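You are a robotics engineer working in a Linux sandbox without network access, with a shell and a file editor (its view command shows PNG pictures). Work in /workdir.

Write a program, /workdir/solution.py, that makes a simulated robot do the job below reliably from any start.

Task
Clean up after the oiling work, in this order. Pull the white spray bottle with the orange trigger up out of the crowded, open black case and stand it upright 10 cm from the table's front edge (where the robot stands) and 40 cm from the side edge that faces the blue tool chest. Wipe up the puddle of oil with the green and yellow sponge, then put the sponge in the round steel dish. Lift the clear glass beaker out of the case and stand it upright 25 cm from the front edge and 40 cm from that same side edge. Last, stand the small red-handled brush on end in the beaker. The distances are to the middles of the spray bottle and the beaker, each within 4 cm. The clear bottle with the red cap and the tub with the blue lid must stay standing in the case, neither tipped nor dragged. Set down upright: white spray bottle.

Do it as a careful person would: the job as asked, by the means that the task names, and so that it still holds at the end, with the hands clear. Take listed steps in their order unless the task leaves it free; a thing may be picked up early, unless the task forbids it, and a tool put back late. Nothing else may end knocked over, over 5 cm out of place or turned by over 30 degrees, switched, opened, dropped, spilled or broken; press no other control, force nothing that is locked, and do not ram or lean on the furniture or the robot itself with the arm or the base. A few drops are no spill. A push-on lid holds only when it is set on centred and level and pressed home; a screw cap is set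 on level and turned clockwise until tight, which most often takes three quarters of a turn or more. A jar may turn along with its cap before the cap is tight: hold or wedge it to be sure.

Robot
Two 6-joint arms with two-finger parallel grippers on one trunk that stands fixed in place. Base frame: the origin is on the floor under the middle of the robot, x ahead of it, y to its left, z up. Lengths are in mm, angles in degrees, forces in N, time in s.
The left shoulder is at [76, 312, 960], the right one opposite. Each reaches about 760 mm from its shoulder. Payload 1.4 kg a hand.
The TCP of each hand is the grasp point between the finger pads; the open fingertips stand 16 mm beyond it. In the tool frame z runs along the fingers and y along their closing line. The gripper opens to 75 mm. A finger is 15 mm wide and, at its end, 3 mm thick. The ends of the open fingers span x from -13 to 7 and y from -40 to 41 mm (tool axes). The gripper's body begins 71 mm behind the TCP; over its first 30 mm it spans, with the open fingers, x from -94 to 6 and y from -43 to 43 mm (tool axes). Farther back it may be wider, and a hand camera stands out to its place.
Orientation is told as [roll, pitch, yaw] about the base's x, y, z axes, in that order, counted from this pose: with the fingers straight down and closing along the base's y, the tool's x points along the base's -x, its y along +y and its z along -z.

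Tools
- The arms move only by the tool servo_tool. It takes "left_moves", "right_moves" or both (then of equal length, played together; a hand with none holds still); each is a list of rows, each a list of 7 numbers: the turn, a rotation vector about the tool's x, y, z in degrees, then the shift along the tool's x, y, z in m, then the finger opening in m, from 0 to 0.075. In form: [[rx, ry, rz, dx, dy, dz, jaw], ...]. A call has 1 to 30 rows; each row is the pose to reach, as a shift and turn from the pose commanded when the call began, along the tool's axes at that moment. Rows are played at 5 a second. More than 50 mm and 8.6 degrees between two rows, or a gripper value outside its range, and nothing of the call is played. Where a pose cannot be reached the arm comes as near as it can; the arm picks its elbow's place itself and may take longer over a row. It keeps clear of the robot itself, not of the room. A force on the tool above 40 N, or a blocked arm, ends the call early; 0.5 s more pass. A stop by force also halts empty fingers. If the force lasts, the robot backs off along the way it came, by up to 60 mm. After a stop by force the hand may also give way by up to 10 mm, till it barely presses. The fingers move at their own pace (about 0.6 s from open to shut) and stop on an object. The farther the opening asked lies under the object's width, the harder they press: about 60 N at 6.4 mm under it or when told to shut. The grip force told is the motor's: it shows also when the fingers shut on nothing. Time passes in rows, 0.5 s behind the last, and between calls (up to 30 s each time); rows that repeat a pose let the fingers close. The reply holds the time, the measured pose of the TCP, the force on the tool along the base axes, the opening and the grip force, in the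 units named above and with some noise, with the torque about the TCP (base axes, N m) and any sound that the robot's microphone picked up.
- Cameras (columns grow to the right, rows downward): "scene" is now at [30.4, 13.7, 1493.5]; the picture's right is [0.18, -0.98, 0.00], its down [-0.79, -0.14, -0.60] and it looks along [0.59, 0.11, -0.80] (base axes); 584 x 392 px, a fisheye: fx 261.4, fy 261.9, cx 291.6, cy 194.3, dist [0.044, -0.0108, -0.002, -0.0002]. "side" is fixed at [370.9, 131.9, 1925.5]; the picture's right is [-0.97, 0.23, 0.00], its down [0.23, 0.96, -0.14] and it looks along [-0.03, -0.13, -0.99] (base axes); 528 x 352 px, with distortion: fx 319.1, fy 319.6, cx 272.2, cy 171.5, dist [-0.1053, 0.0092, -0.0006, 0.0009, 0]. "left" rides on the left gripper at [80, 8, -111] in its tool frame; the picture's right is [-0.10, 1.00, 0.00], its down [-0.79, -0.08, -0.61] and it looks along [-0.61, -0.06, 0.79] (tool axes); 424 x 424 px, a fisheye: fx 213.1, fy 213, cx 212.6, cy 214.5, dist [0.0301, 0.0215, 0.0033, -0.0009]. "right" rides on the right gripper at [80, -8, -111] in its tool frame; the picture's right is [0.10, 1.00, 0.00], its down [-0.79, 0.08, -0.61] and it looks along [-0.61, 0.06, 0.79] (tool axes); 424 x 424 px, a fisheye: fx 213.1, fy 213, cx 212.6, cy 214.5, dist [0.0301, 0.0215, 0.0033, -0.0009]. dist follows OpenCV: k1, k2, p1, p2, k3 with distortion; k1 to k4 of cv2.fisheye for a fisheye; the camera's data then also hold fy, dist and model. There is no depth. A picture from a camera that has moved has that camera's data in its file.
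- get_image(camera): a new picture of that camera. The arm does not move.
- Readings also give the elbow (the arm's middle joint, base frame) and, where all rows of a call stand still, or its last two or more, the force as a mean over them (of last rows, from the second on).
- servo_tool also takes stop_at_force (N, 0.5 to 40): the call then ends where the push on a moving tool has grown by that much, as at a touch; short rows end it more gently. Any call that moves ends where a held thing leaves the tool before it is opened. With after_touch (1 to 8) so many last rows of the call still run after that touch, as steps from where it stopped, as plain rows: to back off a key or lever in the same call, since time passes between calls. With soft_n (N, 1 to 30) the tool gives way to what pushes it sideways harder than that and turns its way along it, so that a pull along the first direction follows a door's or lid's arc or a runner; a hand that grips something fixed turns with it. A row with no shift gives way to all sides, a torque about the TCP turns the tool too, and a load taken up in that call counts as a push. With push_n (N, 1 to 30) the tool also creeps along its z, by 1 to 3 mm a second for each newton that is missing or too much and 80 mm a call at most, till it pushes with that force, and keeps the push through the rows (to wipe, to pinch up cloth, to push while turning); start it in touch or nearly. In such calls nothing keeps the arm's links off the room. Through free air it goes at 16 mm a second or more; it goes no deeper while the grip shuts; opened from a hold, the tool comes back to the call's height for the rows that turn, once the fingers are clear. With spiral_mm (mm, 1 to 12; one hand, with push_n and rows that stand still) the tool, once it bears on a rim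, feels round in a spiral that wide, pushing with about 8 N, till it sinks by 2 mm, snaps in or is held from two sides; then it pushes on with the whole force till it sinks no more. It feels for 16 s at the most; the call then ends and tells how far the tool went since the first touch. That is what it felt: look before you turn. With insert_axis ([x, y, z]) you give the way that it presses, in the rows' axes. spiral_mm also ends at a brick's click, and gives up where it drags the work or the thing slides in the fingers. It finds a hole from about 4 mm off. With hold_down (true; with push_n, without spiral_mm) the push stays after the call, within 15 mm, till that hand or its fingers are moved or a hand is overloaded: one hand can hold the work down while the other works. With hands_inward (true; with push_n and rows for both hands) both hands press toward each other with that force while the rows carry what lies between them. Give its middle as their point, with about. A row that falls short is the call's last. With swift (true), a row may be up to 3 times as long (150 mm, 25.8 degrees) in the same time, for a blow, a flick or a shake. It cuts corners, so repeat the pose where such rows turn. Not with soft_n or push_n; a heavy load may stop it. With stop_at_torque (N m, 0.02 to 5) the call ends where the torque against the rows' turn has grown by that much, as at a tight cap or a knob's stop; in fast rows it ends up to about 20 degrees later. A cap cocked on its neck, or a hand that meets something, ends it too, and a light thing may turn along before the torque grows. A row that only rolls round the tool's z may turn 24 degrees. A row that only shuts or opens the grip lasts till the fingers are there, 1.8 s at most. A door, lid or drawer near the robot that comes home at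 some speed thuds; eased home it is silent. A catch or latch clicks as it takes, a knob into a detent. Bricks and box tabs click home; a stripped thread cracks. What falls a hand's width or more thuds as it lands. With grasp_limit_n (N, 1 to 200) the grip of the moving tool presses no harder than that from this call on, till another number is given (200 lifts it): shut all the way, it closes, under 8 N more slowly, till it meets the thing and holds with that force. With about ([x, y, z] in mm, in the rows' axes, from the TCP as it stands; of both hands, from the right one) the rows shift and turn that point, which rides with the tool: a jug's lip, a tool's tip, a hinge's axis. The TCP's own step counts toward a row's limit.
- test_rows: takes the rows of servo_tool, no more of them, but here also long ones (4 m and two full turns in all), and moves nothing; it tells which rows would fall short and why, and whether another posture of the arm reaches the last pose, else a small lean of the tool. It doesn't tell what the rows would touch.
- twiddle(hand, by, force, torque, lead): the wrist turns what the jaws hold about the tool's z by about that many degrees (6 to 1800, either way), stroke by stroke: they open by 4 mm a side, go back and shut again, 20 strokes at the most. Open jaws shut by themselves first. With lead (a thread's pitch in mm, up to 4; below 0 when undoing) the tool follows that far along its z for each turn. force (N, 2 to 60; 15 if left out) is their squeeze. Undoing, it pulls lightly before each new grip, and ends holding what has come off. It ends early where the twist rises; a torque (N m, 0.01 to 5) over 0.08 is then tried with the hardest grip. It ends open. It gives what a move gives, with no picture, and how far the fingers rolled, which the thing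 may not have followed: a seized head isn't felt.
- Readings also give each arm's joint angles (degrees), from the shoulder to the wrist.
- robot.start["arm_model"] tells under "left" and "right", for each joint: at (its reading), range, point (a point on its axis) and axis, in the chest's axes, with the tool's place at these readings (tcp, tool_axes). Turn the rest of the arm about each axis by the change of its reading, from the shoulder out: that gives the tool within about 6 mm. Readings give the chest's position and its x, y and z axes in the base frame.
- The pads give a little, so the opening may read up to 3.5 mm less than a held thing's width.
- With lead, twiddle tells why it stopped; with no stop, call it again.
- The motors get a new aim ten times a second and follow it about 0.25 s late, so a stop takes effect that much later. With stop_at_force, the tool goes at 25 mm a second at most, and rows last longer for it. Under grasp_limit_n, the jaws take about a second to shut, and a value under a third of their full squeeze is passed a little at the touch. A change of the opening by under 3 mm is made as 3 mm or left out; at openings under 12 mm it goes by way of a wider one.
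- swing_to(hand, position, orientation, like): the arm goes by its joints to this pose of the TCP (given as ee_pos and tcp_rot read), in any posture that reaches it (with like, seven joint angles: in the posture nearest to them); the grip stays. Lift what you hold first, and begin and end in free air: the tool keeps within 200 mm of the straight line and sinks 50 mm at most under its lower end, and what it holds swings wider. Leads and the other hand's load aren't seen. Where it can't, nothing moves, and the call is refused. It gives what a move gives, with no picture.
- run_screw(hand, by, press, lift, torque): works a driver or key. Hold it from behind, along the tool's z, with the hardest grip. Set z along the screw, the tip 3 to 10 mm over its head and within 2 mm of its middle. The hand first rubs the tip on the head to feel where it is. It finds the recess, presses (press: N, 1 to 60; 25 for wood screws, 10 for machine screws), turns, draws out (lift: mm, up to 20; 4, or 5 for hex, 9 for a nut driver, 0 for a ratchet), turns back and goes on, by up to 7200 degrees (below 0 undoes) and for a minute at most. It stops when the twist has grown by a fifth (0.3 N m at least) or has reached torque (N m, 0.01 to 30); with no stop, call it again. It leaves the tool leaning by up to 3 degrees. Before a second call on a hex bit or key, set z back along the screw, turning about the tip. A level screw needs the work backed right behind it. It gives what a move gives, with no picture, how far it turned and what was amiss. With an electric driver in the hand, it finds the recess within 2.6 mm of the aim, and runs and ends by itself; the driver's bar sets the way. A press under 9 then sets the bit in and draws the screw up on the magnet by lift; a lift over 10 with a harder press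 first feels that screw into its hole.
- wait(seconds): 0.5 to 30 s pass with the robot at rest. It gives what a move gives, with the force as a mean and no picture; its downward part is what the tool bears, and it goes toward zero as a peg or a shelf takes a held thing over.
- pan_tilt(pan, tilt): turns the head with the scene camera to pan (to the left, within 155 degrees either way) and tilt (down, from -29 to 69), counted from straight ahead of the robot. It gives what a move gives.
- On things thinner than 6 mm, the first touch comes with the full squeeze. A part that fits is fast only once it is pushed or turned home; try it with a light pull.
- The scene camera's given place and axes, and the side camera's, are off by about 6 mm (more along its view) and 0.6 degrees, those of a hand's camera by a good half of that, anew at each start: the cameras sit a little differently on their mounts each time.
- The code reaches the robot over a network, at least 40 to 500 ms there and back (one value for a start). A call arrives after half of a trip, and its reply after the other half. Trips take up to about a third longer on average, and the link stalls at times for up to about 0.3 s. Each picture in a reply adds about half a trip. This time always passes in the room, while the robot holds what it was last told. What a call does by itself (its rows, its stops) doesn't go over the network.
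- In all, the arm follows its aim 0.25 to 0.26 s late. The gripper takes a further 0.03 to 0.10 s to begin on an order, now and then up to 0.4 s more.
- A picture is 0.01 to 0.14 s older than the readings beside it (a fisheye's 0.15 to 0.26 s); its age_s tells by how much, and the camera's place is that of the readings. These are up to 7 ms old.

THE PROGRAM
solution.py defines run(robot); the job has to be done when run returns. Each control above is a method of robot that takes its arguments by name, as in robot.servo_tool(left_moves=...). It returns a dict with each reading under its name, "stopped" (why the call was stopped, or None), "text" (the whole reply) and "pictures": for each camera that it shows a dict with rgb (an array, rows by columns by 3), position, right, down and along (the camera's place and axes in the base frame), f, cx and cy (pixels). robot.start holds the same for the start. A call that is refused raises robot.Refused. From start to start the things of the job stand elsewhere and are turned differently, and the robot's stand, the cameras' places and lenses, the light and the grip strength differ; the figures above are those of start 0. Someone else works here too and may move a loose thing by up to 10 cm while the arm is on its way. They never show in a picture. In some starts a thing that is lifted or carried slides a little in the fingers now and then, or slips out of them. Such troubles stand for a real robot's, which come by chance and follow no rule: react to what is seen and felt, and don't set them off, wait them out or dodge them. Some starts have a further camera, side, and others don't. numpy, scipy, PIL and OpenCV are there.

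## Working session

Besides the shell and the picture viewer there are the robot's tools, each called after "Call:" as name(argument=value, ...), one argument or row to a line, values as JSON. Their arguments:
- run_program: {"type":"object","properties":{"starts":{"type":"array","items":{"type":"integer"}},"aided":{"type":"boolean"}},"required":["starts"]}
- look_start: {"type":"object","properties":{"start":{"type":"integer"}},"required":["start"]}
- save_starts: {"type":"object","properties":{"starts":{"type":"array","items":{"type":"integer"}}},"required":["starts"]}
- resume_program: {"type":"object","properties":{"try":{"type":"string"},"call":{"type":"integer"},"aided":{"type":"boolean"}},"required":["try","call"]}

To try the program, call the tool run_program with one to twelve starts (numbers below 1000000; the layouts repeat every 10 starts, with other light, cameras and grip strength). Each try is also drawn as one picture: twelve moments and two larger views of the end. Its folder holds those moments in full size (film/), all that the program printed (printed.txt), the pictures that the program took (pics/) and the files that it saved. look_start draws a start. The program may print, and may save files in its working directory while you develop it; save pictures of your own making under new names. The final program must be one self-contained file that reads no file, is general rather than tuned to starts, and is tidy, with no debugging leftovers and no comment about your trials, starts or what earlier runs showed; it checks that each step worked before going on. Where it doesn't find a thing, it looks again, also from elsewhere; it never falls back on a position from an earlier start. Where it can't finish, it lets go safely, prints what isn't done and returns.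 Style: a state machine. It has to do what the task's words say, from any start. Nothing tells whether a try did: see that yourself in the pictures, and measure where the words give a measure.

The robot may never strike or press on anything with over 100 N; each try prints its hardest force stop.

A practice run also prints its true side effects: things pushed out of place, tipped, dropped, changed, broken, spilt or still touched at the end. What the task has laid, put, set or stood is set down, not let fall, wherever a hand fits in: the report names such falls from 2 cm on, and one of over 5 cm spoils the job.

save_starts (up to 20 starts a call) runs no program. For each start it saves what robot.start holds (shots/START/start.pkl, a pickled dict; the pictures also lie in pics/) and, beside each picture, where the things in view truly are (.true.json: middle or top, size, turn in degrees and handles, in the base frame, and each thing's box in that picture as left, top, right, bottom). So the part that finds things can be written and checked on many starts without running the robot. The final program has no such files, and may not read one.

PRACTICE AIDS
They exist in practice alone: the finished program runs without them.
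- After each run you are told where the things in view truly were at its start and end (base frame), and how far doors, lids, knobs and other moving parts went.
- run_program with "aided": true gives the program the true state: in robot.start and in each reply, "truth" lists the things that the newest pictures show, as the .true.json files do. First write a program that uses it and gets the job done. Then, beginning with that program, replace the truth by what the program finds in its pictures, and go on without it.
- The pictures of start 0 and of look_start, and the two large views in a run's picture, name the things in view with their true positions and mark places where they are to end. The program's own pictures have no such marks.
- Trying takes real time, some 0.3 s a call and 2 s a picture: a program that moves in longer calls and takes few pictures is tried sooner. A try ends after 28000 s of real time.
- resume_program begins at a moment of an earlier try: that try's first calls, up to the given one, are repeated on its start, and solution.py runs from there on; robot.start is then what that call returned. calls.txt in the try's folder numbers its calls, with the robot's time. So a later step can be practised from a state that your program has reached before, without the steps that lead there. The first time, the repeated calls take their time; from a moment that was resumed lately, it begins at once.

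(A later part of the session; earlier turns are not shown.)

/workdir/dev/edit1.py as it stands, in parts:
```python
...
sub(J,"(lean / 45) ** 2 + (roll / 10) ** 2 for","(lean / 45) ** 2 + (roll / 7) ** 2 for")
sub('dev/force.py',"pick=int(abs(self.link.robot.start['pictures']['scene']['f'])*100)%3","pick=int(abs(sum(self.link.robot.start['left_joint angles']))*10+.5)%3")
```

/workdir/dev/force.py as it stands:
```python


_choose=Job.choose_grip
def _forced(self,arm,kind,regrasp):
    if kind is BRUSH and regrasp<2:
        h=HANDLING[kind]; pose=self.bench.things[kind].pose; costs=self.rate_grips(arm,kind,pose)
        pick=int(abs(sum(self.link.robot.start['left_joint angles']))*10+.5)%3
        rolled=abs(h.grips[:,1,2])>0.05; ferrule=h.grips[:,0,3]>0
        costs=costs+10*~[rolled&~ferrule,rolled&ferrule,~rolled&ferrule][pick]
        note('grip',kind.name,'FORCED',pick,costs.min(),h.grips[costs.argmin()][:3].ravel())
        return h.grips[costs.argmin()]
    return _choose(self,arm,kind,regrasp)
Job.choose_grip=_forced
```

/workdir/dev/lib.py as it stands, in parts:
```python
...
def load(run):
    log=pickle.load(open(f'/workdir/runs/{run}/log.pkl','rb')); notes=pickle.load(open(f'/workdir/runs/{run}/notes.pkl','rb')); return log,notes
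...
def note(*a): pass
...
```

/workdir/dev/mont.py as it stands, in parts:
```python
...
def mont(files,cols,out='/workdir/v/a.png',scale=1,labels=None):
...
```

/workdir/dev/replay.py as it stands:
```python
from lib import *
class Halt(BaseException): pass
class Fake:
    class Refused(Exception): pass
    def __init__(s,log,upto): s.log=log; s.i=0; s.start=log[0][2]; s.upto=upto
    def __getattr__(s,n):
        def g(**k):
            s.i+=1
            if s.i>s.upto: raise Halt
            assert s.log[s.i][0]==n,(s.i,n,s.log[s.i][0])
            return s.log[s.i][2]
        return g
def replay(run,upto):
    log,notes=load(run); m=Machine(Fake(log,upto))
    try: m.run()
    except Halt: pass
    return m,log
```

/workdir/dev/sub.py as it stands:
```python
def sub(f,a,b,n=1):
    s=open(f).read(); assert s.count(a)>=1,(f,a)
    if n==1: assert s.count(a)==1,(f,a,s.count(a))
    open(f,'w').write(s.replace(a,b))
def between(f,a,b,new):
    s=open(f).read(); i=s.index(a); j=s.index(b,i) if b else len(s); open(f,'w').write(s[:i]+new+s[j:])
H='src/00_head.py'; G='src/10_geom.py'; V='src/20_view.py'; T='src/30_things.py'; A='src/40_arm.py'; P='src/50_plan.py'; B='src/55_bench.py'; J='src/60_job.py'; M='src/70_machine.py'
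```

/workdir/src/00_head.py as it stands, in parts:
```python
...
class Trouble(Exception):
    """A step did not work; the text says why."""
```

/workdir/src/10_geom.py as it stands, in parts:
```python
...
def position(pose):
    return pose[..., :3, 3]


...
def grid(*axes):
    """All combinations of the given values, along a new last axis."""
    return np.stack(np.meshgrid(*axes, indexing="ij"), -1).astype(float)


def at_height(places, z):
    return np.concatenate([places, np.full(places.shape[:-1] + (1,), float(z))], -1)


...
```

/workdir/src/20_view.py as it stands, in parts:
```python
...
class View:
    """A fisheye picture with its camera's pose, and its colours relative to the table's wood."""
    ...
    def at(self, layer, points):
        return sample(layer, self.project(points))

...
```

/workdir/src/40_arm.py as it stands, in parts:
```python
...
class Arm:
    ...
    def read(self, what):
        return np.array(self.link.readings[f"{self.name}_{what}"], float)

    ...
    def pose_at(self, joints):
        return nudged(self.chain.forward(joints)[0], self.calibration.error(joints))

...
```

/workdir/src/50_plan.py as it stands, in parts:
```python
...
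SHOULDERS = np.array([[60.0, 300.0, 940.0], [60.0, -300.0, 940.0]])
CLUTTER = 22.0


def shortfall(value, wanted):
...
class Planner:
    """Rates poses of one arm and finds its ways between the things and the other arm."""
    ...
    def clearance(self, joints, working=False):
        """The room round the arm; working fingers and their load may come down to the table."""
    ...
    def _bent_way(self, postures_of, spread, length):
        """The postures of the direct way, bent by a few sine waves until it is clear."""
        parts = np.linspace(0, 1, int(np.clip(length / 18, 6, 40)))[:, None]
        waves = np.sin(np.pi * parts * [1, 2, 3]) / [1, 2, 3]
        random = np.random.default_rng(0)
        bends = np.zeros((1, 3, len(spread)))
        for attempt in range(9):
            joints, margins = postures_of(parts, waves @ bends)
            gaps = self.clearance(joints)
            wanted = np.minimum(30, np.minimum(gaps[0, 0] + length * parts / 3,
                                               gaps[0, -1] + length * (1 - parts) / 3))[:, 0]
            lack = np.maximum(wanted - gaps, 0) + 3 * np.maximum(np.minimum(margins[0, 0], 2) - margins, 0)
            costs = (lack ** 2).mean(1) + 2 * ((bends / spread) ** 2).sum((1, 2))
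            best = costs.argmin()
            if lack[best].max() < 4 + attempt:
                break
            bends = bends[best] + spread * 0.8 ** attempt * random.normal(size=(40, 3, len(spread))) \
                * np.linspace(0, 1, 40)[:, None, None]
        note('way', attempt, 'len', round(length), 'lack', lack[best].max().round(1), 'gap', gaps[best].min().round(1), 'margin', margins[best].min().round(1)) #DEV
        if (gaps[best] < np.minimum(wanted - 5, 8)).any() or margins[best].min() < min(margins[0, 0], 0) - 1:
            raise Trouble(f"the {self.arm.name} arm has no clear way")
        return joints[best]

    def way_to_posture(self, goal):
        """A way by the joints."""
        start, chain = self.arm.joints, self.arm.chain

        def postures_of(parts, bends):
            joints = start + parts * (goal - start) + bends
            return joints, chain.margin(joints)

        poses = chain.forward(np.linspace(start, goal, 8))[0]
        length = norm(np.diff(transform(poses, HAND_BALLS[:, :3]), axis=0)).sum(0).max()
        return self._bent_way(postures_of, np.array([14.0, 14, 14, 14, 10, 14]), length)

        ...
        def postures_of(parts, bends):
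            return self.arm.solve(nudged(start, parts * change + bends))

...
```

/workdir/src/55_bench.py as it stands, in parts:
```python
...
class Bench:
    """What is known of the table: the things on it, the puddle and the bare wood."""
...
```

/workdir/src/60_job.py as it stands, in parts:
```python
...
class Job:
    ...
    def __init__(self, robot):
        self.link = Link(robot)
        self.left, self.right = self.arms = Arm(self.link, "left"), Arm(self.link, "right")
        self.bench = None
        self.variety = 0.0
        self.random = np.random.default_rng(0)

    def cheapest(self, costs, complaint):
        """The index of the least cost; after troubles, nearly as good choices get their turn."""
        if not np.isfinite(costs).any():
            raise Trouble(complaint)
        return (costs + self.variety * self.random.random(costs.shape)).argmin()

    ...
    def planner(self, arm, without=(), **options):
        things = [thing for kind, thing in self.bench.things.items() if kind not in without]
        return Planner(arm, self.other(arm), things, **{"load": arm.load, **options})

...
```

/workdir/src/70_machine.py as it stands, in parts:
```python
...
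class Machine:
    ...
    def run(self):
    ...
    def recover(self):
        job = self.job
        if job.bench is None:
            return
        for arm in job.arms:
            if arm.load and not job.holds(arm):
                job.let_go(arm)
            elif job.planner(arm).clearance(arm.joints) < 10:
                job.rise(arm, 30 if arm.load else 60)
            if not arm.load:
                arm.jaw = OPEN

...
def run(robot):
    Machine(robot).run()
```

```bash
cd /workdir && cat src/30_things.py
```

```text
# ------------------------------------------------------------------ things

def patch(xs, ys, zs):
    return grid(*map(np.atleast_1d, (xs, ys, zs))).reshape(-1, 3)


def frame(half_x, half_y, z, corner=8, centre=(0, 0)):
    """Points along the straight parts of a rectangle's outline."""
    xs = np.linspace(corner - half_x, half_x - corner, 7)
    ys = np.linspace(corner - half_y, half_y - corner, 7)
    return np.vstack([patch(xs, [-half_y, half_y], z), patch([-half_x, half_x], ys, z)]) + [*centre, 0]


def flanks(profile, z, margin):
    """Points along both sides of a flat shape that is given as (x, half width)."""
    return np.array([(x, side * (half + margin), z) for x, half in profile for side in (-1, 1)])


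@dataclass(frozen=True, eq=False)
class Kind:
    """What a thing looks like and what room it takes, in its own frame on the table.

    solids: upright prisms (x, y, half x, half y, corner radius, bottom, top).
    colours: (layer, points, weight); a negative weight asks for the layer's absence. The first
        point of all is the one by which candidates are sought.
    rings: (radius, z, weight) of round outlines; faint: the least contrast that counts on them.
    aura: (layer, weight) for a layer that is to be absent just outside its silhouette.
    glass: whether it is clear: its walls gleam, and over wood its rim and base look dark.
    period: the turn after which it looks the same, 0 if it is round.
    enough: the likeness from which on it counts as seen.
    """
    name: str
    solids: tuple
    colours: tuple = ()
    rings: tuple = ()
    faint: float = 0.04
    aura: tuple = ()
    glass: bool = False
    period: float = 0.0
    enough: float = 0.7

    def _outlines(self, margin=0):
        """For each solid, points round it at each of several heights."""
        for x, y, half_x, half_y, radius, bottom, top in self.solids:
            ring = circle(radius + margin, 0, 12)
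            ring += np.sign(ring.round(3)) * [half_x - radius, half_y - radius, 0] + [x, y, 0]
            yield ring + np.linspace(bottom, top, 2 + (top - bottom) // 45)[:, None, None] * UP

    @cached_property
    def slabs(self):
        return [np.vstack(pair) for rings in self._outlines() for pair in zip(rings, rings[1:])]

    @cached_property
    def hull(self):
        return np.vstack([np.vstack(rings) for rings in self._outlines()])

    @cached_property
    def surroundings(self):
        points = np.vstack([np.vstack(rings) for rings in self._outlines(7)])
        return points[self.distance(points) > 5]

    def distance(self, points):
        """How far points in its frame lie outside it."""
        distances = []
        for x, y, half_x, half_y, radius, bottom, top in self.solids:
            beside = abs(points[..., :2] - [x, y]) - [half_x - radius, half_y - radius]
            beside = norm(np.maximum(beside, 0)) + np.minimum(beside.max(-1), 0) - radius
            above = np.maximum(points[..., 2] - top, bottom - points[..., 2])
            distances.append(np.hypot(np.maximum(beside, 0), np.maximum(above, 0))
                             + np.minimum(np.maximum(beside, above), 0))
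        return np.min(distances, 0)


HANDLE_PROFILE = ((-74, 9), (-64, 12), (-52, 11), (-38, 9), (-24, 8), (-10, 11), (0, 16), (8, 18))
BRISTLE_PROFILE = ((46, 20), (56, 20), (66, 20), (76, 20))
BRUSH_PARTS = (("red", HANDLE_PROFILE, (-82, 13), 4.5), ("dark", BRISTLE_PROFILE, (41, 83), 5.5))

SPRAY = Kind(
    "spray bottle", period=360, enough=0.7, aura=("white", 6),
    solids=((0, 0, 42, 26, 22, 0, 105), (0, 0, 30, 20, 18, 105, 150), (9, 0, 49, 12, 4, 150, 225)),
    colours=(("white", patch([8, -22, -7, 23, 40], [0, -10, 10], 223), 3),
             ("white", patch([-30, -10, 15, 42], [-11, 11], 204), 2),
             ("white", patch(-36, [-9, 0, 9], [190, 205]), 1),
             ("orange", patch([50, 56], [-6, 0, 6], 222), 2),
             ("pale", np.vstack([circle(1, 0, 10) * [38, 22, 0] + [0, 0, z] for z in (25, 85)]), 1.5),
             ("pale", circle(14, 172, 8), 1)))
SPONGE = Kind(
    "sponge", period=180, solids=((0, 0, 48, 33, 8, 0, 32),),
    colours=(("green", patch([0, -25, 25], [0, -15, 15], 31), 1),
             ("green", frame(45, 29.5, 31), 2), ("green", frame(51, 35.5, 31), -2)))
BRUSH = Kind(
    "brush", period=360, enough=0.66, solids=((-41, 0, 41, 12, 8, 0, 13), (41, 0, 42, 20, 3, 0, 13)),
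    colours=(("red", patch([-35, -78, -60, -20, -5, 9], 0, 10), 2),
             ("red", flanks(HANDLE_PROFILE, 8, -3), 2), ("red", flanks(HANDLE_PROFILE, 8, 4), -1.5),
             ("red", np.vstack([patch(17, [-10, 0, 10], 11), patch(-87, [-3, 3], 7)]), -1),
             ("dark", np.vstack([flanks(BRISTLE_PROFILE, 9, -3), patch([46, 79], [-8, 8], 9)]), 2),
             ("dark", np.vstack([flanks(BRISTLE_PROFILE, 6, 6), patch(89, [-8, 8], 6)]), -1)))
DISH = Kind(
    "dish", enough=0.58, solids=((0, 0, 75, 75, 75, 0, 42),), rings=((74, 42, 3), (62, 14, 2.5)),
    colours=(("steel", circle(30, 42, 12), 1.5), ("steel", circle(68, 42), 1),
             ("wood", circle(68, 42), -1), ("steel", circle(81, 42), -2)))
BEAKER = Kind(
    "beaker", enough=0.39, glass=True, faint=0.012, solids=((0, 0, 36, 36, 36, 0, 95),),
    rings=((34.5, 94, 3.5), (32, 3, 3)))
UPRIGHT_BRUSH = Kind("brush on end", solids=((0, 0, 30, 30, 30, 0, 172),))
BOTTLE = Kind(
    "clear bottle", enough=0.75, solids=((0, 0, 39, 39, 39, 0, 190), (0, 0, 22, 22, 22, 190, 247)),
    colours=(("red", circle(5, 246, 3), 1), ("red", np.vstack([circle(15, 245), circle(15, 227)]), 2),
             ("red", circle(34, 237), -1)))
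TUB = Kind(
    "tub", solids=((0, 0, 43, 43, 43, 0, 50),),
    colours=(("blue", circle(15, 49, 5), 1), ("blue", circle(39, 49), 2), ("blue", circle(50, 49), -1)))
CASE = Kind(
    "case", period=360, enough=0.7,
    solids=((0, 0, 92, 142, 28, 0, 28), (135, 0, 45, 142, 10, 0, 40), (225, 0, 47, 142, 28, 0, 52)),
    colours=(("dark", patch([200, 130, 250], [0, -100, 100], 40), 1),
             ("dark", np.vstack([frame(84, 135, 26, 30), frame(82, 135, 40, 30, (183, 0))]), 2),
             ("dark", np.vstack([patch(np.linspace(-60, 240, 9), [-150, 150], 28),
                                 patch([-112, 282], np.linspace(-100, 100, 6), 36)]), -2)))


@dataclass(frozen=True, eq=False)
class Thing:
    kind: Kind
    pose: np.ndarray
    score: float = 1.0

    @property
    def place(self):
        return position(self.pose)[:2]

    def agrees(self, other):
        change = difference(self.pose, other.pose)
        return norm(change[3:5]) < 14 and (not self.kind.period or abs(change[2]) < 12)

    def distance(self, points):
        return self.kind.distance((points - position(self.pose)) @ self.pose[:3, :3])


def colour_cue(view, layer, points, wanted=True):
    """How far each point shows a layer, or its absence, and how far it is in sight."""
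    pixels, unscreened = view.sees(points)
    seen, visible = (sample(image, pixels) * unscreened for image in (view.layers[layer], view.open))
    return seen if wanted else visible - seen, visible


def edge_cue(view, points, tangents, faint):
    """How clearly an edge runs through each point along its tangent, and how far it is in sight."""
    pixels, unscreened = view.sees(points)
    along = view.project(points + tangents) - pixels
    u, v = np.moveaxis(along / (norm(along)[..., None] + 1e-9), -1, 0)
    uu, uv, vv = np.moveaxis(sample(view.edges, pixels), -1, 0)
    across = np.sqrt(np.maximum(uu * v * v - 2 * uv * u * v + vv * u * u, 0))
    lengthwise = np.sqrt(np.maximum(uu * u * u + 2 * uv * u * v + vv * v * v, 0))
    strength = np.maximum(across - lengthwise, 0)
    visible = sample(view.open, pixels) * unscreened
    return strength / (strength + faint + lengthwise) * visible, visible


def wall_points(view, poses, radius, top):
    """Points on both flanks of upright cylinders, as a view has them."""
    sight = (position(poses) - position(view.pose)) * [1, 1, 0]
    sine = np.minimum(radius / norm(sight), 1)[:, None]
    sight /= norm(sight)[:, None]
    beside = np.cross(UP, sight) * np.sqrt(1 - sine ** 2)
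    feet = position(poses)[:, None] + radius * np.stack([beside - sight * sine, -beside - sight * sine], 1)
    return (feet[:, :, None] + np.linspace(10, top - 8, 8)[:, None] * UP).reshape(len(poses), -1, 3)


def aura_cue(kind, view, poses, layer):
    """How far a layer is absent at those points round a thing whose sight lines pass it by."""
    points = kind.surroundings
    rays = points - transform(invert(poses), position(view.pose)[None])
    lines = points[:, None] + rays[:, :, None] / norm(rays)[..., None, None] \
        * np.arange(-200, 120, 25)[:, None]
    beside = kind.distance(lines).min(-1) > 5
    share = beside / np.maximum(beside.mean(-1, keepdims=True), 0.05)
    seen, visible = colour_cue(view, layer, transform(poses, points), wanted=False)
    return seen * share, visible * share


def likeness(kind, view, poses, thorough=True):
    """How well a view fits a thing of this kind at each of the poses, from 0 to 1."""
    cues = [(abs(weight), *colour_cue(view, layer, transform(poses, points), weight > 0))
            for layer, points, weight in kind.colours]
    for radius, z, weight in kind.rings:
        ring = circle(radius, z, 32)
        cues.append((weight, *edge_cue(view, transform(poses, ring), np.cross(UP, ring) / radius,
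                                       kind.faint)))
    if kind.glass:
        radius, top, _ = kind.rings[0]
        cues.append((2, *edge_cue(view, wall_points(view, poses, radius - 1, top), UP, kind.faint)))
        cues.append((2, *colour_cue(view, "gleam", wall_points(view, poses, radius - 2, top))))
        if poses[0, 2, 3] == TABLE_Z:
            base = np.vstack([circle(0.75 * radius, 2, 12), circle(0.35 * radius, 2, 6)])
            cues.append((3, *colour_cue(view, "thread", transform(poses, circle(radius, top, 32)))))
            cues.append((3, *colour_cue(view, "shade", transform(poses, base))))
    if kind.aura and thorough:
        cues.append((kind.aura[1], *aura_cue(kind, view, poses, kind.aura[0])))
    unknown = 0.72 * kind.enough
    return np.average([seen.mean(-1) + unknown * (1 - visible.mean(-1)) for _, seen, visible in cues],
                      0, [weight for weight, *_ in cues])


def climb(rate, state, moves):
    """The best state near a first one, by ever finer moves, and its rating."""
    for step in (3, 3, 3, 1.5, 1.5, 0.7, 0.7, 0.35):
        ratings = rate(state + step * moves)
        state = state + step * moves[ratings.argmax()]
    return state, ratings.max()


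def locate(kind, views, places, floor=0.0):
    """The thing of this kind that fits the views best at one of the places, however poorly."""
    def rate(states, thorough=True):
        poses = raised(on_table(*states.T), floor)
        return np.mean([likeness(kind, view, poses, thorough) for view in views], 0)

    if kind.colours and not kind.rings:
        layer, points, _ = kind.colours[0]
        spots = at_height(places, TABLE_Z + floor + points[0, 2])
        hints = np.max([view.at(view.layers[layer], spots) for view in views], 0)
        places = places[np.argsort(-hints)[:max(40, (hints > 0.5).sum())]]
        places = places[::max(1, len(places) * int(max(1, kind.period / 10)) // 30000)]
    yaws = np.arange(0, kind.period or 1, 10)
    states = np.hstack([np.repeat(places, len(yaws), 0), np.tile(yaws, len(places))[:, None]])
    if kind.period:
        states[:, :2] -= transform(turn(states[:, 2:] * UP), points[:1])[:, 0, :2]
    scores = np.concatenate([rate(part, False) for part in np.array_split(states, 1 + len(states) // 4000)])
    states = states[np.argsort(-scores)[:400]]
    scores = rate(states)
    moves = grid([0, -1, 1], [0, -1, 1], [0, -1, 1] if kind.period else [0]).reshape(-1, 3)
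    found = []
    for _ in range(3):
        first = states[scores.argmax()]
        scores[(norm(states[:, :2] - first[:2]) < 15) & (abs(wrap(states[:, 2] - first[2])) < 30)] = -1
        state, score = climb(rate, first, moves)
        found.append(Thing(kind, raised(on_table(*state), floor), score))
    return max(found, key=lambda thing: thing.score)



def outline_cue(view, poses, layer, profile, ends, half_thickness):
    """How well a layer fills a flat part of the brush at each pose, seen from any side."""
    lengths, halves = np.array(profile, float).T
    spine = transform(poses, patch(lengths, 0, 6.5))
    across = np.cross(poses[:, None, :3, 0], spine - position(view.pose))
    across /= norm(across)[..., None]
    wide, thick = np.moveaxis(across @ poses[:, :3, 1:3], -1, 0)
    widths = np.hypot(halves * wide, half_thickness * thick)[..., None]

    def share(margin):
        tips = transform(poses, patch([ends[0] - margin, ends[1] + margin], 0, 6.5))
        sides = [spine + side * (widths + margin) * across for side in (-1, 1)]
        return view.at(view.layers[layer], np.hstack([tips, tips, *sides])).mean(1)

    return share(-3) - share(3)


def locate_held_brush(views, expected):
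    """The brush near the pose in which a hand is thought to hold it by the handle."""
    def poses_of(states):
        turns = np.insert(states[..., 3:], 0, 0, -1)
        return expected @ shift(states[..., :3] - [54, 0, 0]) @ turn(turns) @ shift(54, 0, 0)

    def rate(states):
        poses = poses_of(states)
        fit = np.mean([outline_cue(view, poses, *part) for view in views for part in BRUSH_PARTS], 0)
        return fit - 0.02 * ((states / [10, 12, 12, 8, 3]) ** 2).sum(1)

    steps = np.arange(-20, 21, 4)
    states = grid([0, -6, 6], steps, steps, steps, [0]).reshape(-1, 5)
    moves = grid(*[[0, -1, 1]] * 5).reshape(-1, 5)
    state, score = climb(rate, states[rate(states).argmax()], moves)
    return Thing(BRUSH, poses_of(state), score)
```

```bash
cd /workdir && export OMP_NUM_THREADS=1 OPENBLAS_NUM_THREADS=1 && cat > dev/t_way.py <<'E'
from replay import *
exec(open('dev/force.py').read())
m,log=replay('019_start70',241)
job=m.job; arm=job.right
print(arm.joints, arm.pose, arm.parked, arm.jaw)
pl=job.planner(arm)
js=np.linspace(arm.joints,arm.parked,40)
print(pl.clearance(js))
for k,t in job.bench.things.items():
    p=Planner(arm,job.left,[t]); print(k.name, t.place, p.clearance(js)[:14])
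print(position(arm.pose_at(js))[:14])
E
python3 dev/t_way.py 2>&1 | tail -50
```

```text
Trying to stand the brush in the beaker: the right arm has no clear way.
Trying to stand the brush in the beaker: the right arm has no clear way.
Trying to stand the brush in the beaker: the right arm has no clear way.
Trying to stand the brush in the beaker: the right arm has no clear way.
Trying to stand the brush in the beaker: the right arm has no clear way.
Trying to stand the brush in the beaker: the right arm has no clear way.
Trying to let go safely: the right arm has no clear way.
Trying to let go safely: the right arm has no clear way.
Not done: stand the brush in the beaker.
Not done: check that all of it still holds.
[ 30.3  42.5 106.6 -47.2  65.9  -1.4] [[ -0.1  -0.8   0.6 527.5]
 [ -0.1   0.6   0.8  67.4]
 [ -1.   -0.   -0.2 891.8]
 [  0.    0.    0.    1. ]] [-65. -10.  90.  70.  90.   0.] 75.0
[ 10.1   0.5   6.8  27.1  51.9  78.3  88.7  96.9 105.2 113.6 122.  130.4 134.2 136.  137.6 139.  140.  140.9 141.5 141.9 142.  141.9 141.6 141.  140.3 139.3 138.1 136.7 135.2 133.4 131.5 129.4 126.
 120.8 115.4 109.8 104.   98.1  92.1  85.9]
case [453.5 325.8] [ 41.5  49.1  56.8  64.7  72.6  80.6  88.7  96.9 105.2 113.6 122.  130.4 134.2 136. ]
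clear bottle [470.6 369.5] [ 41.5  49.1  56.8  64.7  72.6  80.6  88.7  96.9 105.2 113.6 122.  130.4 134.2 136. ]
tub [395.9 404.2] [ 41.5  49.1  56.8  64.7  72.6  80.6  88.7  96.9 105.2 113.6 122.  130.4 134.2 136. ]
dish [ 662.4 -233.7] [ 41.5  49.1  56.8  64.7  72.6  80.6  88.7  96.9 105.2 113.6 122.  130.4 134.2 136. ]
spray bottle [398.7  99.1] [ 20.1  40.1  56.8  64.7  72.6  80.6  88.7  96.9 105.2 113.6 122.  130.4 134.2 136. ]
sponge [ 662.5 -233. ] [ 41.5  49.1  56.8  64.7  72.6  80.6  88.7  96.9 105.2 113.6 122.  130.4 134.2 136. ]
beaker [550.   95.9] [ 41.5  49.1  56.8  64.7  72.6  80.6  88.7  96.9 105.2 113.6 122.  130.4 134.2 136. ]
brush on end [550.   95.9] [ 10.1   0.5   6.8  27.1  51.9  78.3  88.7  96.9 105.2 113.6 122.  130.4 134.2 136. ]
[[ 527.    67.3  891.5]
 [ 542.1   45.1  896.5]
 [ 556.    22.1  901.5]
 [ 568.3   -1.6  906.6]
 [ 579.2  -26.   911.7]
 [ 588.6  -50.9  916.9]
 [ 596.5  -76.2  922.2]
 [ 602.8 -101.9  927.5]
 [ 607.4 -127.8  932.8]
 [ 610.5 -153.9  938.1]
 [ 612.  -179.9  943.5]
 [ 611.9 -205.9  948.9]
 [ 610.3 -231.7  954.3]
 [ 607.  -257.2  959.8]]
```

```bash
cd /workdir && export OMP_NUM_THREADS=1 OPENBLAS_NUM_THREADS=1 && cat > dev/edit1.py <<'E'
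from sub import *
between(P,"        random = np.random.default_rng(0)\n        bends","    def way_to_posture",'''        bends = np.zeros((1, 3, len(spread)))
        for attempt in range(14):
            joints, margins = postures_of(parts, waves @ bends)
            gaps = self.clearance(joints)
            wanted = np.minimum(30, np.minimum(gaps[0, 0] + length * parts / 3,
                                               gaps[0, -1] + length * (1 - parts) / 3))[:, 0]
            lack = np.maximum(wanted - gaps, 0) + 3 * np.maximum(min(margins[0, 0], 2) - margins, 0)
            clear = (gaps >= np.minimum(wanted - 5, 8)).all(1) \\
                & (margins.min(1) >= min(margins[0, 0], 0) - 1)
            best = ((lack ** 2).mean(1) + 2 * ((bends / spread) ** 2).sum((1, 2)) + 15 * ~clear).argmin()
            if clear[best] and (lack[best].max() < 4 + attempt or attempt >= 8):
                note('way', attempt, 'len', round(length), 'lack', lack[best].max().round(1), 'gap', gaps[best].min().round(1), 'margin', margins[best].min().round(1)) #DEV
                return joints[best]
            scatter = RANDOM.normal(size=(40, 3, len(spread))) * np.linspace(0, 1, 40)[:, None, None]
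            bends = bends[best] + 0.8 ** (attempt % 9) * spread * scatter
        raise Trouble(f"the {self.arm.name} arm has no clear way")

''')
sub(P,"CLUTTER = 22.0\n","CLUTTER = 22.0\nRANDOM = np.random.default_rng(0)\n")
sub(J,"        self.random = np.random.default_rng(0)\n","")
sub(J,"self.random.random(","RANDOM.random(")
sub(M,"clearance(arm.joints) < 10:","clearance(arm.joints) < 20:")
E
cp -r src dev/src_019 && python3 dev/edit1.py && cat > dev/t_way.py <<'E'
import lib
from replay import *
import glob
old={}
exec(compile(''.join(open(f).read() for f in sorted(glob.glob('/workdir/dev/src_019/*.py')))+open('dev/force.py').read(),'sol','exec'),old)
old.update(note=lambda *a:None,keep=lambda *a,**k:None,_error=lambda *a:None)
log,notes=load('019_start70'); m=old['Machine'](Fake(log,241))
try: m.run()
except Halt: pass
job=m.job; arm=job.right
lib.note=lambda *a:print(*a)
for i in range(10):
    try: Planner(arm,job.left,list(job.bench.things.values())).way_to_posture(arm.parked)
    except Trouble as t: print(t)
E
python3 dev/t_way.py 2>&1 | tail -10
```

```text
way 5 len 923 lack 6.5 gap 10.1 margin 18.0
way 6 len 923 lack 9.1 gap 8.9 margin 18.0
way 2 len 923 lack 4.3 gap 10.1 margin 18.0
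way 3 len 923 lack 6.9 gap 10.1 margin 18.0
way 2 len 923 lack 0.0 gap 10.1 margin 18.0
way 5 len 923 lack 8.0 gap 10.0 margin 18.0
way 1 len 923 lack 0.0 gap 10.1 margin 18.0
way 4 len 923 lack 7.4 gap 10.1 margin 18.0
way 3 len 923 lack 3.6 gap 10.1 margin 18.0
way 4 len 923 lack 7.4 gap 10.1 margin 18.0
```

```bash
cd /workdir && export OMP_NUM_THREADS=1 OPENBLAS_NUM_THREADS=1 && cat dev/t_h2.py; cat dev/mont.py; ls runs/019_start70 runs/019_start70/film; python3 - <<'E'
import pickle
log=pickle.load(open('/workdir/runs/019_start72/log.pkl','rb'))
for t in log[0][2]['truth']: print(t)
print()
for t in log[-1][2]['truth']: print(t)
E
grep -h ' oil ' runs/017*/debug.txt runs/019*/debug.txt | tr '\n' ';'
```

```text
from data import *
ims=[];lab=[]
runs=sys.argv[1:] or ['012_start4','012_start6','012_start7','012_start9']
for run in runs:
    D=dataset(run)
    vs=[view(d) for d in D[:2]]; c=Table.CELLS; v0=vs[0]
    y=v0.at(v0.layers['yellow'],c)>.2; y&=(c[...,0]<600)&(c[...,1]<100)&(c[...,1]>-330); y=cv2.morphologyEx(y.astype(np.uint8),cv2.MORPH_OPEN,disc(5)); m=np.median(c[y>0],0)
    P=m+at_height(grid(np.arange(-110,110,1.1),np.arange(-110,110,1.1)),0)
    idx=[int(l.split()[0]) for l in open(f'/workdir/runs/{run}/debug.txt') if ' oil ' in l]
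    for d in D:
      if d['i'] in idx or (run[-1]=='7' and d['i'] in (46,112)):
        v=view(d)
        ims.append(v.at(v.rgb,P).astype(np.uint8)[...,::-1].copy()); lab.append(run[-7:]+' %d%s'%(d['i'],d['cam'][0]))
        col=v.at(v.colour,P); red=col[...,0]-col[...,1]; blue=col[...,2]-col[...,1]
        g=lambda a:np.dstack([np.clip(a,0,255).astype(np.uint8)]*3)
        f=red+.45*blue; w=v.at(v.open,P)>.99
        fc=np.r_[0,f[50:150,50:150][w[50:150,50:150]]]
        ims.append(g((128-f*1200)*w)); lab.append('%.3f %.3f'%(np.median(fc),np.percentile(fc,.2)))
mont(ims,8,labels=lab)
import sys,cv2,numpy as np
def mont(files,cols,out='/workdir/v/a.png',scale=1,labels=None):
    ims=[]
    for i,f in enumerate(files):
        im=cv2.imread(f) if isinstance(f,str) else np.ascontiguousarray(f)
        if scale!=1: im=cv2.resize(im,None,fx=scale,fy=scale,interpolation=cv2.INTER_CUBIC if scale>1 else cv2.INTER_AREA)
        lab=labels[i] if labels else (f.split('/')[-1][:-4] if isinstance(f,str) else '')
        cv2.putText(im,str(lab),(4,14),0,.45,(0,255,255),1); ims.append(im)
    h=max(i.shape[0] for i in ims); w=max(i.shape[1] for i in ims)
    ims=[cv2.copyMakeBorder(i,0,h-i.shape[0],0,w-i.shape[1],0) for i in ims]
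    while len(ims)%cols: ims.append(ims[0]*0)
    cv2.imwrite(out,np.vstack([np.hstack(ims[i:i+cols]) for i in range(0,len(ims),cols)]))
if __name__=='__main__': mont(sys.argv[3:],int(sys.argv[1]),scale=float(sys.argv[2]))
runs/019_start70:
calls.txt
debug.txt
film
film.png
log.pkl
notes.pkl
pics
printed.txt
solution.py

runs/019_start70/film:
00_0s.png
01_13s.png
02_44s.png
03_65s.png
04_90s.png
05_118s.png
06_149s.png
07_186s.png
08_232s.png
09_276s.png
10_342s.png
11_406s.png
{'name': 'degreaser bottle', 'centre': [350.0, 243.0, 855.0], 'size': [99.0, 52.0, 225.0], 'yaw': -90.0, 'tilt': 0, 'foot_top_z': [743.0, 968.0]}
{'name': 'table front', 'top': [400.0, 534.0, 740.0], 'size': [1700.0, 260.0], 'yaw': -90.0}
{'name': 'white spirit bottle', 'centre': [427.0, 305.0, 864.0], 'size': [76.0, 76.0, 243.0], 'yaw': -90.0, 'tilt': 0, 'foot_top_z': [743.0, 986.0]}
{'name': 'grease tub', 'centre': [353.0, 338.0, 766.0], 'size': [80.0, 78.0, 45.0], 'yaw': -90.0, 'tilt': 0, 'foot_top_z': [743.0, 788.0]}
{'name': 'sponge', 'centre': [335.0, -306.0, 756.0], 'corners': [[389.0, -309.0, 757.0], [358.0, -257.0, 743.0], [281.0, -304.0, 743.0], [312.0, -355.0, 743.0]], 'top_z': 772.0}
{'name': 'parts dish', 'centre': [546.0, -290.0, 761.0], 'size': [150.0, 146.0, 42.0], 'yaw': -79.0, 'tilt': 0, 'foot_top_z': [740.0, 782.0]}
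{'name': 'measuring beaker', 'centre': [426.0, 192.0, 790.0], 'size': [75.0, 71.0, 95.0], 'yaw': -90.0, 'tilt': 0, 'foot_top_z': [743.0, 838.0]}
{'name': 'grease brush', 'centre': [516.0, -104.0, 746.0], 'size': [165.0, 38.0, 12.0], 'yaw': -26.0, 'tilt': 0, 'foot_top_z': [740.0, 753.0], 'handles': [[473.0, -83.0, 746.0]]}
{'name': 'degreaser bottle trigger', 'centre': [350.0, 274.0, 923.0], 'handles': [[350.0, 281.0, 918.0]], 'moves': 'turns', 'axis': [-1.0, 0.0, 0.0], 'pivot': [350.0, 270.0, 946.0], 'now': -0.0, 'shut_open': [0.0, 20.0]}
{'name': 'lid', 'centre': [427.0, 305.0, 978.0], 'size': [35.0, 35.0, 22.0], 'yaw': -90.0, 'tilt': 0, 'foot_top_z': [967.0, 989.0]}
{'name': 'grease lid', 'centre': [353.0, 338.0, 788.0], 'size': [86.0, 86.0, 9.0], 'yaw': -90.0, 'tilt': 0, 'foot_top_z': [783.0, 792.0]}
{'name': 'zip slider', 'centre': [293.0, 365.0, 765.0], 'handles': [[290.0, 365.0, 758.0]], 'moves': 'slides', 'axis': [0.0, 1.0, 0.0], 'now': 197.0, 'shut_open': [0.0, 197.0]}
{'name': 'zip case', 'centre': [390.0, 260.0, 754.0], 'size': [179.0, 279.0, 28.0], 'yaw': 0.0, 'tilt': 0, 'foot_top_z': [740.0, 768.0]}
{'name': 'case lid', 'centre': [572.0, 260.0, 774.0], 'handles': [[658.0, 260.0, 790.0]], 'moves': 'turns', 'axis': [0.0, 1.0, 0.0], 'pivot': [481.0, 260.0, 769.0], 'now': 170.0, 'shut_open': [0.0, 170.0]}

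{'name': 'degreaser bottle', 'centre': [349.0, 51.0, 852.0], 'size': [99.0, 52.0, 225.0], 'yaw': -90.0, 'tilt': 0, 'foot_top_z': [740.0, 965.0]}
{'name': 'table front', 'top': [400.0, 534.0, 740.0], 'size': [1700.0, 260.0], 'yaw': -90.0}
{'name': 'white spirit bottle', 'centre': [427.0, 305.0, 864.0], 'size': [76.0, 76.0, 243.0], 'yaw': -90.0, 'tilt': 0, 'foot_top_z': [743.0, 986.0]}
{'name': 'grease tub', 'centre': [353.0, 338.0, 766.0], 'size': [80.0, 78.0, 45.0], 'yaw': -90.0, 'tilt': 0, 'foot_top_z': [743.0, 788.0]}
{'name': 'sponge', 'centre': [543.0, -294.0, 770.0], 'corners': [[584.0, -329.0, 783.0], [560.0, -243.0, 783.0], [502.0, -259.0, 783.0], [526.0, -345.0, 783.0]], 'top_z': 786.0}
{'name': 'parts dish', 'centre': [546.0, -290.0, 761.0], 'size': [150.0, 146.0, 42.0], 'yaw': -79.0, 'tilt': 0, 'foot_top_z': [740.0, 782.0]}
{'name': 'measuring beaker', 'centre': [504.0, 44.0, 787.0], 'size': [75.0, 71.0, 95.0], 'yaw': -146.0, 'tilt': 0, 'foot_top_z': [740.0, 835.0]}
{'name': 'grease brush', 'centre': [505.0, 45.0, 827.0], 'size': [165.0, 38.0, 12.0], 'yaw': 60.0, 'tilt': 90, 'foot_top_z': [744.0, 909.0], 'handles': [[505.0, 45.0, 875.0]]}
{'name': 'lid', 'centre': [427.0, 305.0, 978.0], 'size': [35.0, 35.0, 22.0], 'yaw': -90.0, 'tilt': 0, 'foot_top_z': [967.0, 989.0]}
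{'name': 'zip slider', 'centre': [293.0, 365.0, 765.0], 'handles': [[290.0, 365.0, 758.0]], 'moves': 'slides', 'axis': [0.0, 1.0, 0.0], 'now': 197.0, 'shut_open': [0.0, 197.0]}
{'name': 'grease lid', 'centre': [353.0, 338.0, 788.0], 'size': [86.0, 86.0, 9.0], 'yaw': -90.0, 'tilt': 0, 'foot_top_z': [783.0, 792.0]}
120 oil 0 1.0;329 oil 0 1.0;115 oil 0 1.0;280 oil 0 1.0;113 oil 0 1.0;319 oil 0 1.0;117 oil 2 1.0;246 oil 0 1.0;113 oil 0 1.0;272 oil 0 1.0;113 oil 0 1.0;310 oil 0 1.0;116 oil 5 1.0;150 oil 0 1.0;312 oil 0 1.0;119 oil 0 1.0;235 oil 0 1.0;116 oil 0 1.0;309 oil 0 1.0;110 oil 0 1.0;279 oil 0 1.0;129 oil 0 1.0;287 oil 0 1.0;122 oil 0 1.0;285 oil 0 1.0;120 oil 0 1.0;279 oil 0 1.0;119 oil 0 1.0;280 oil 0 1.0;114 oil 0 1.0;279 oil 0 1.0;116 oil 0 1.0;269 oil 0 1.0;124 oil 0 1.0;118 oil 2 1.0;290 oil 0 1.0;110 oil 0 1.0;290 oil 0 1.0;122 oil 0 1.0;287 oil 0 1.0;
```

```bash
cd /workdir && export OMP_NUM_THREADS=1 OPENBLAS_NUM_THREADS=1 && ls runs/019_start72/pics | head -80 | tr '\n' ' '; cat runs/019_start72/pics/$(ls runs/019_start72/pics | grep scene.json | tail -1); cat > dev/t_oil.py <<'E'
from lib import *
def pic(f):
    d=json.load(open(f[:-4]+'.json')); d['rgb']=cv2.imread(f)[...,::-1]; return View(d)
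ims=[];lab=[]
for run in sorted(sum((glob.glob('/workdir/runs/'+a) for a in sys.argv[1:]),[])):
    fs=sorted(glob.glob(run+'/pics/*scene.png')); fs=[f for f in fs if not f.split('/')[-1].startswith('000')]
    vs=[pic(f) for f in fs[:2]]; b=Bench(vs); m=b.table.CELLS[b.puddle>0].mean(0)
    P=m+at_height(grid(np.arange(110,-110,-1.4),np.arange(110,-110,-1.4)),0)
    for v in (vs[0],pic(fs[-1])):
        ims.append(v.at(v.rgb,P).astype(np.uint8)[...,::-1].copy()); lab.append(run.split('/')[-1])
        col=v.at(v.colour,P); f=col[...,0]-col[...,1]+.45*(col[...,2]-col[...,1])
        ims.append(np.dstack([np.clip(128-f*1200,0,255).astype(np.uint8)]*3)); lab.append('')
mont(ims,8,labels=lab)
E
python3 dev/t_oil.py '017_*' '019_start5[134]' '019_start72'
```

```text
000_left.json 000_left.png 000_right.json 000_right.png 000_scene.json 000_scene.png 000_side.json 000_side.png 008_scene.json 008_scene.png 009_scene.json 009_scene.png 013_left.json 013_left.png 017_left.json 017_left.png 021_left.json 021_left.png 025_left.json 025_left.png 028_left.json 028_left.png 047_left.json 047_left.png 064_left.json 064_left.png 071_right.json 071_right.png 076_right.json 076_right.png 083_right.json 083_right.png 144_right.json 144_right.png 147_right.json 147_right.png 170_right.json 170_right.png 176_left.json 176_left.png 181_left.json 181_left.png 186_left.json 186_left.png 204_left.json 204_left.png 225_left.json 225_left.png 231_right.json 231_right.png 234_right.json 234_right.png 238_right.json 238_right.png 256_right.json 256_right.png 277_right.json 277_right.png 280_right.json 280_right.png 293_right.json 293_right.png 297_left.json 297_left.png 300_scene.json 300_scene.png 326_scene.json 326_scene.png 329_left.json 329_left.png 331_scene.json 331_scene.png {"position": [26.0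, 0.1, 1486.9], "right": [0.0016, -1.0, 0.0], "down": [-0.8485, -0.0014, -0.5292], "along": [0.5292, 0.0009, -0.8485], "f": 261.4, "cx": 291.6, "cy": 194.3, "fy": 261.9, "dist": [0.044, -0.0108, -0.002, -0.0002], "model": "fisheye", "age_s": 0.19}
```

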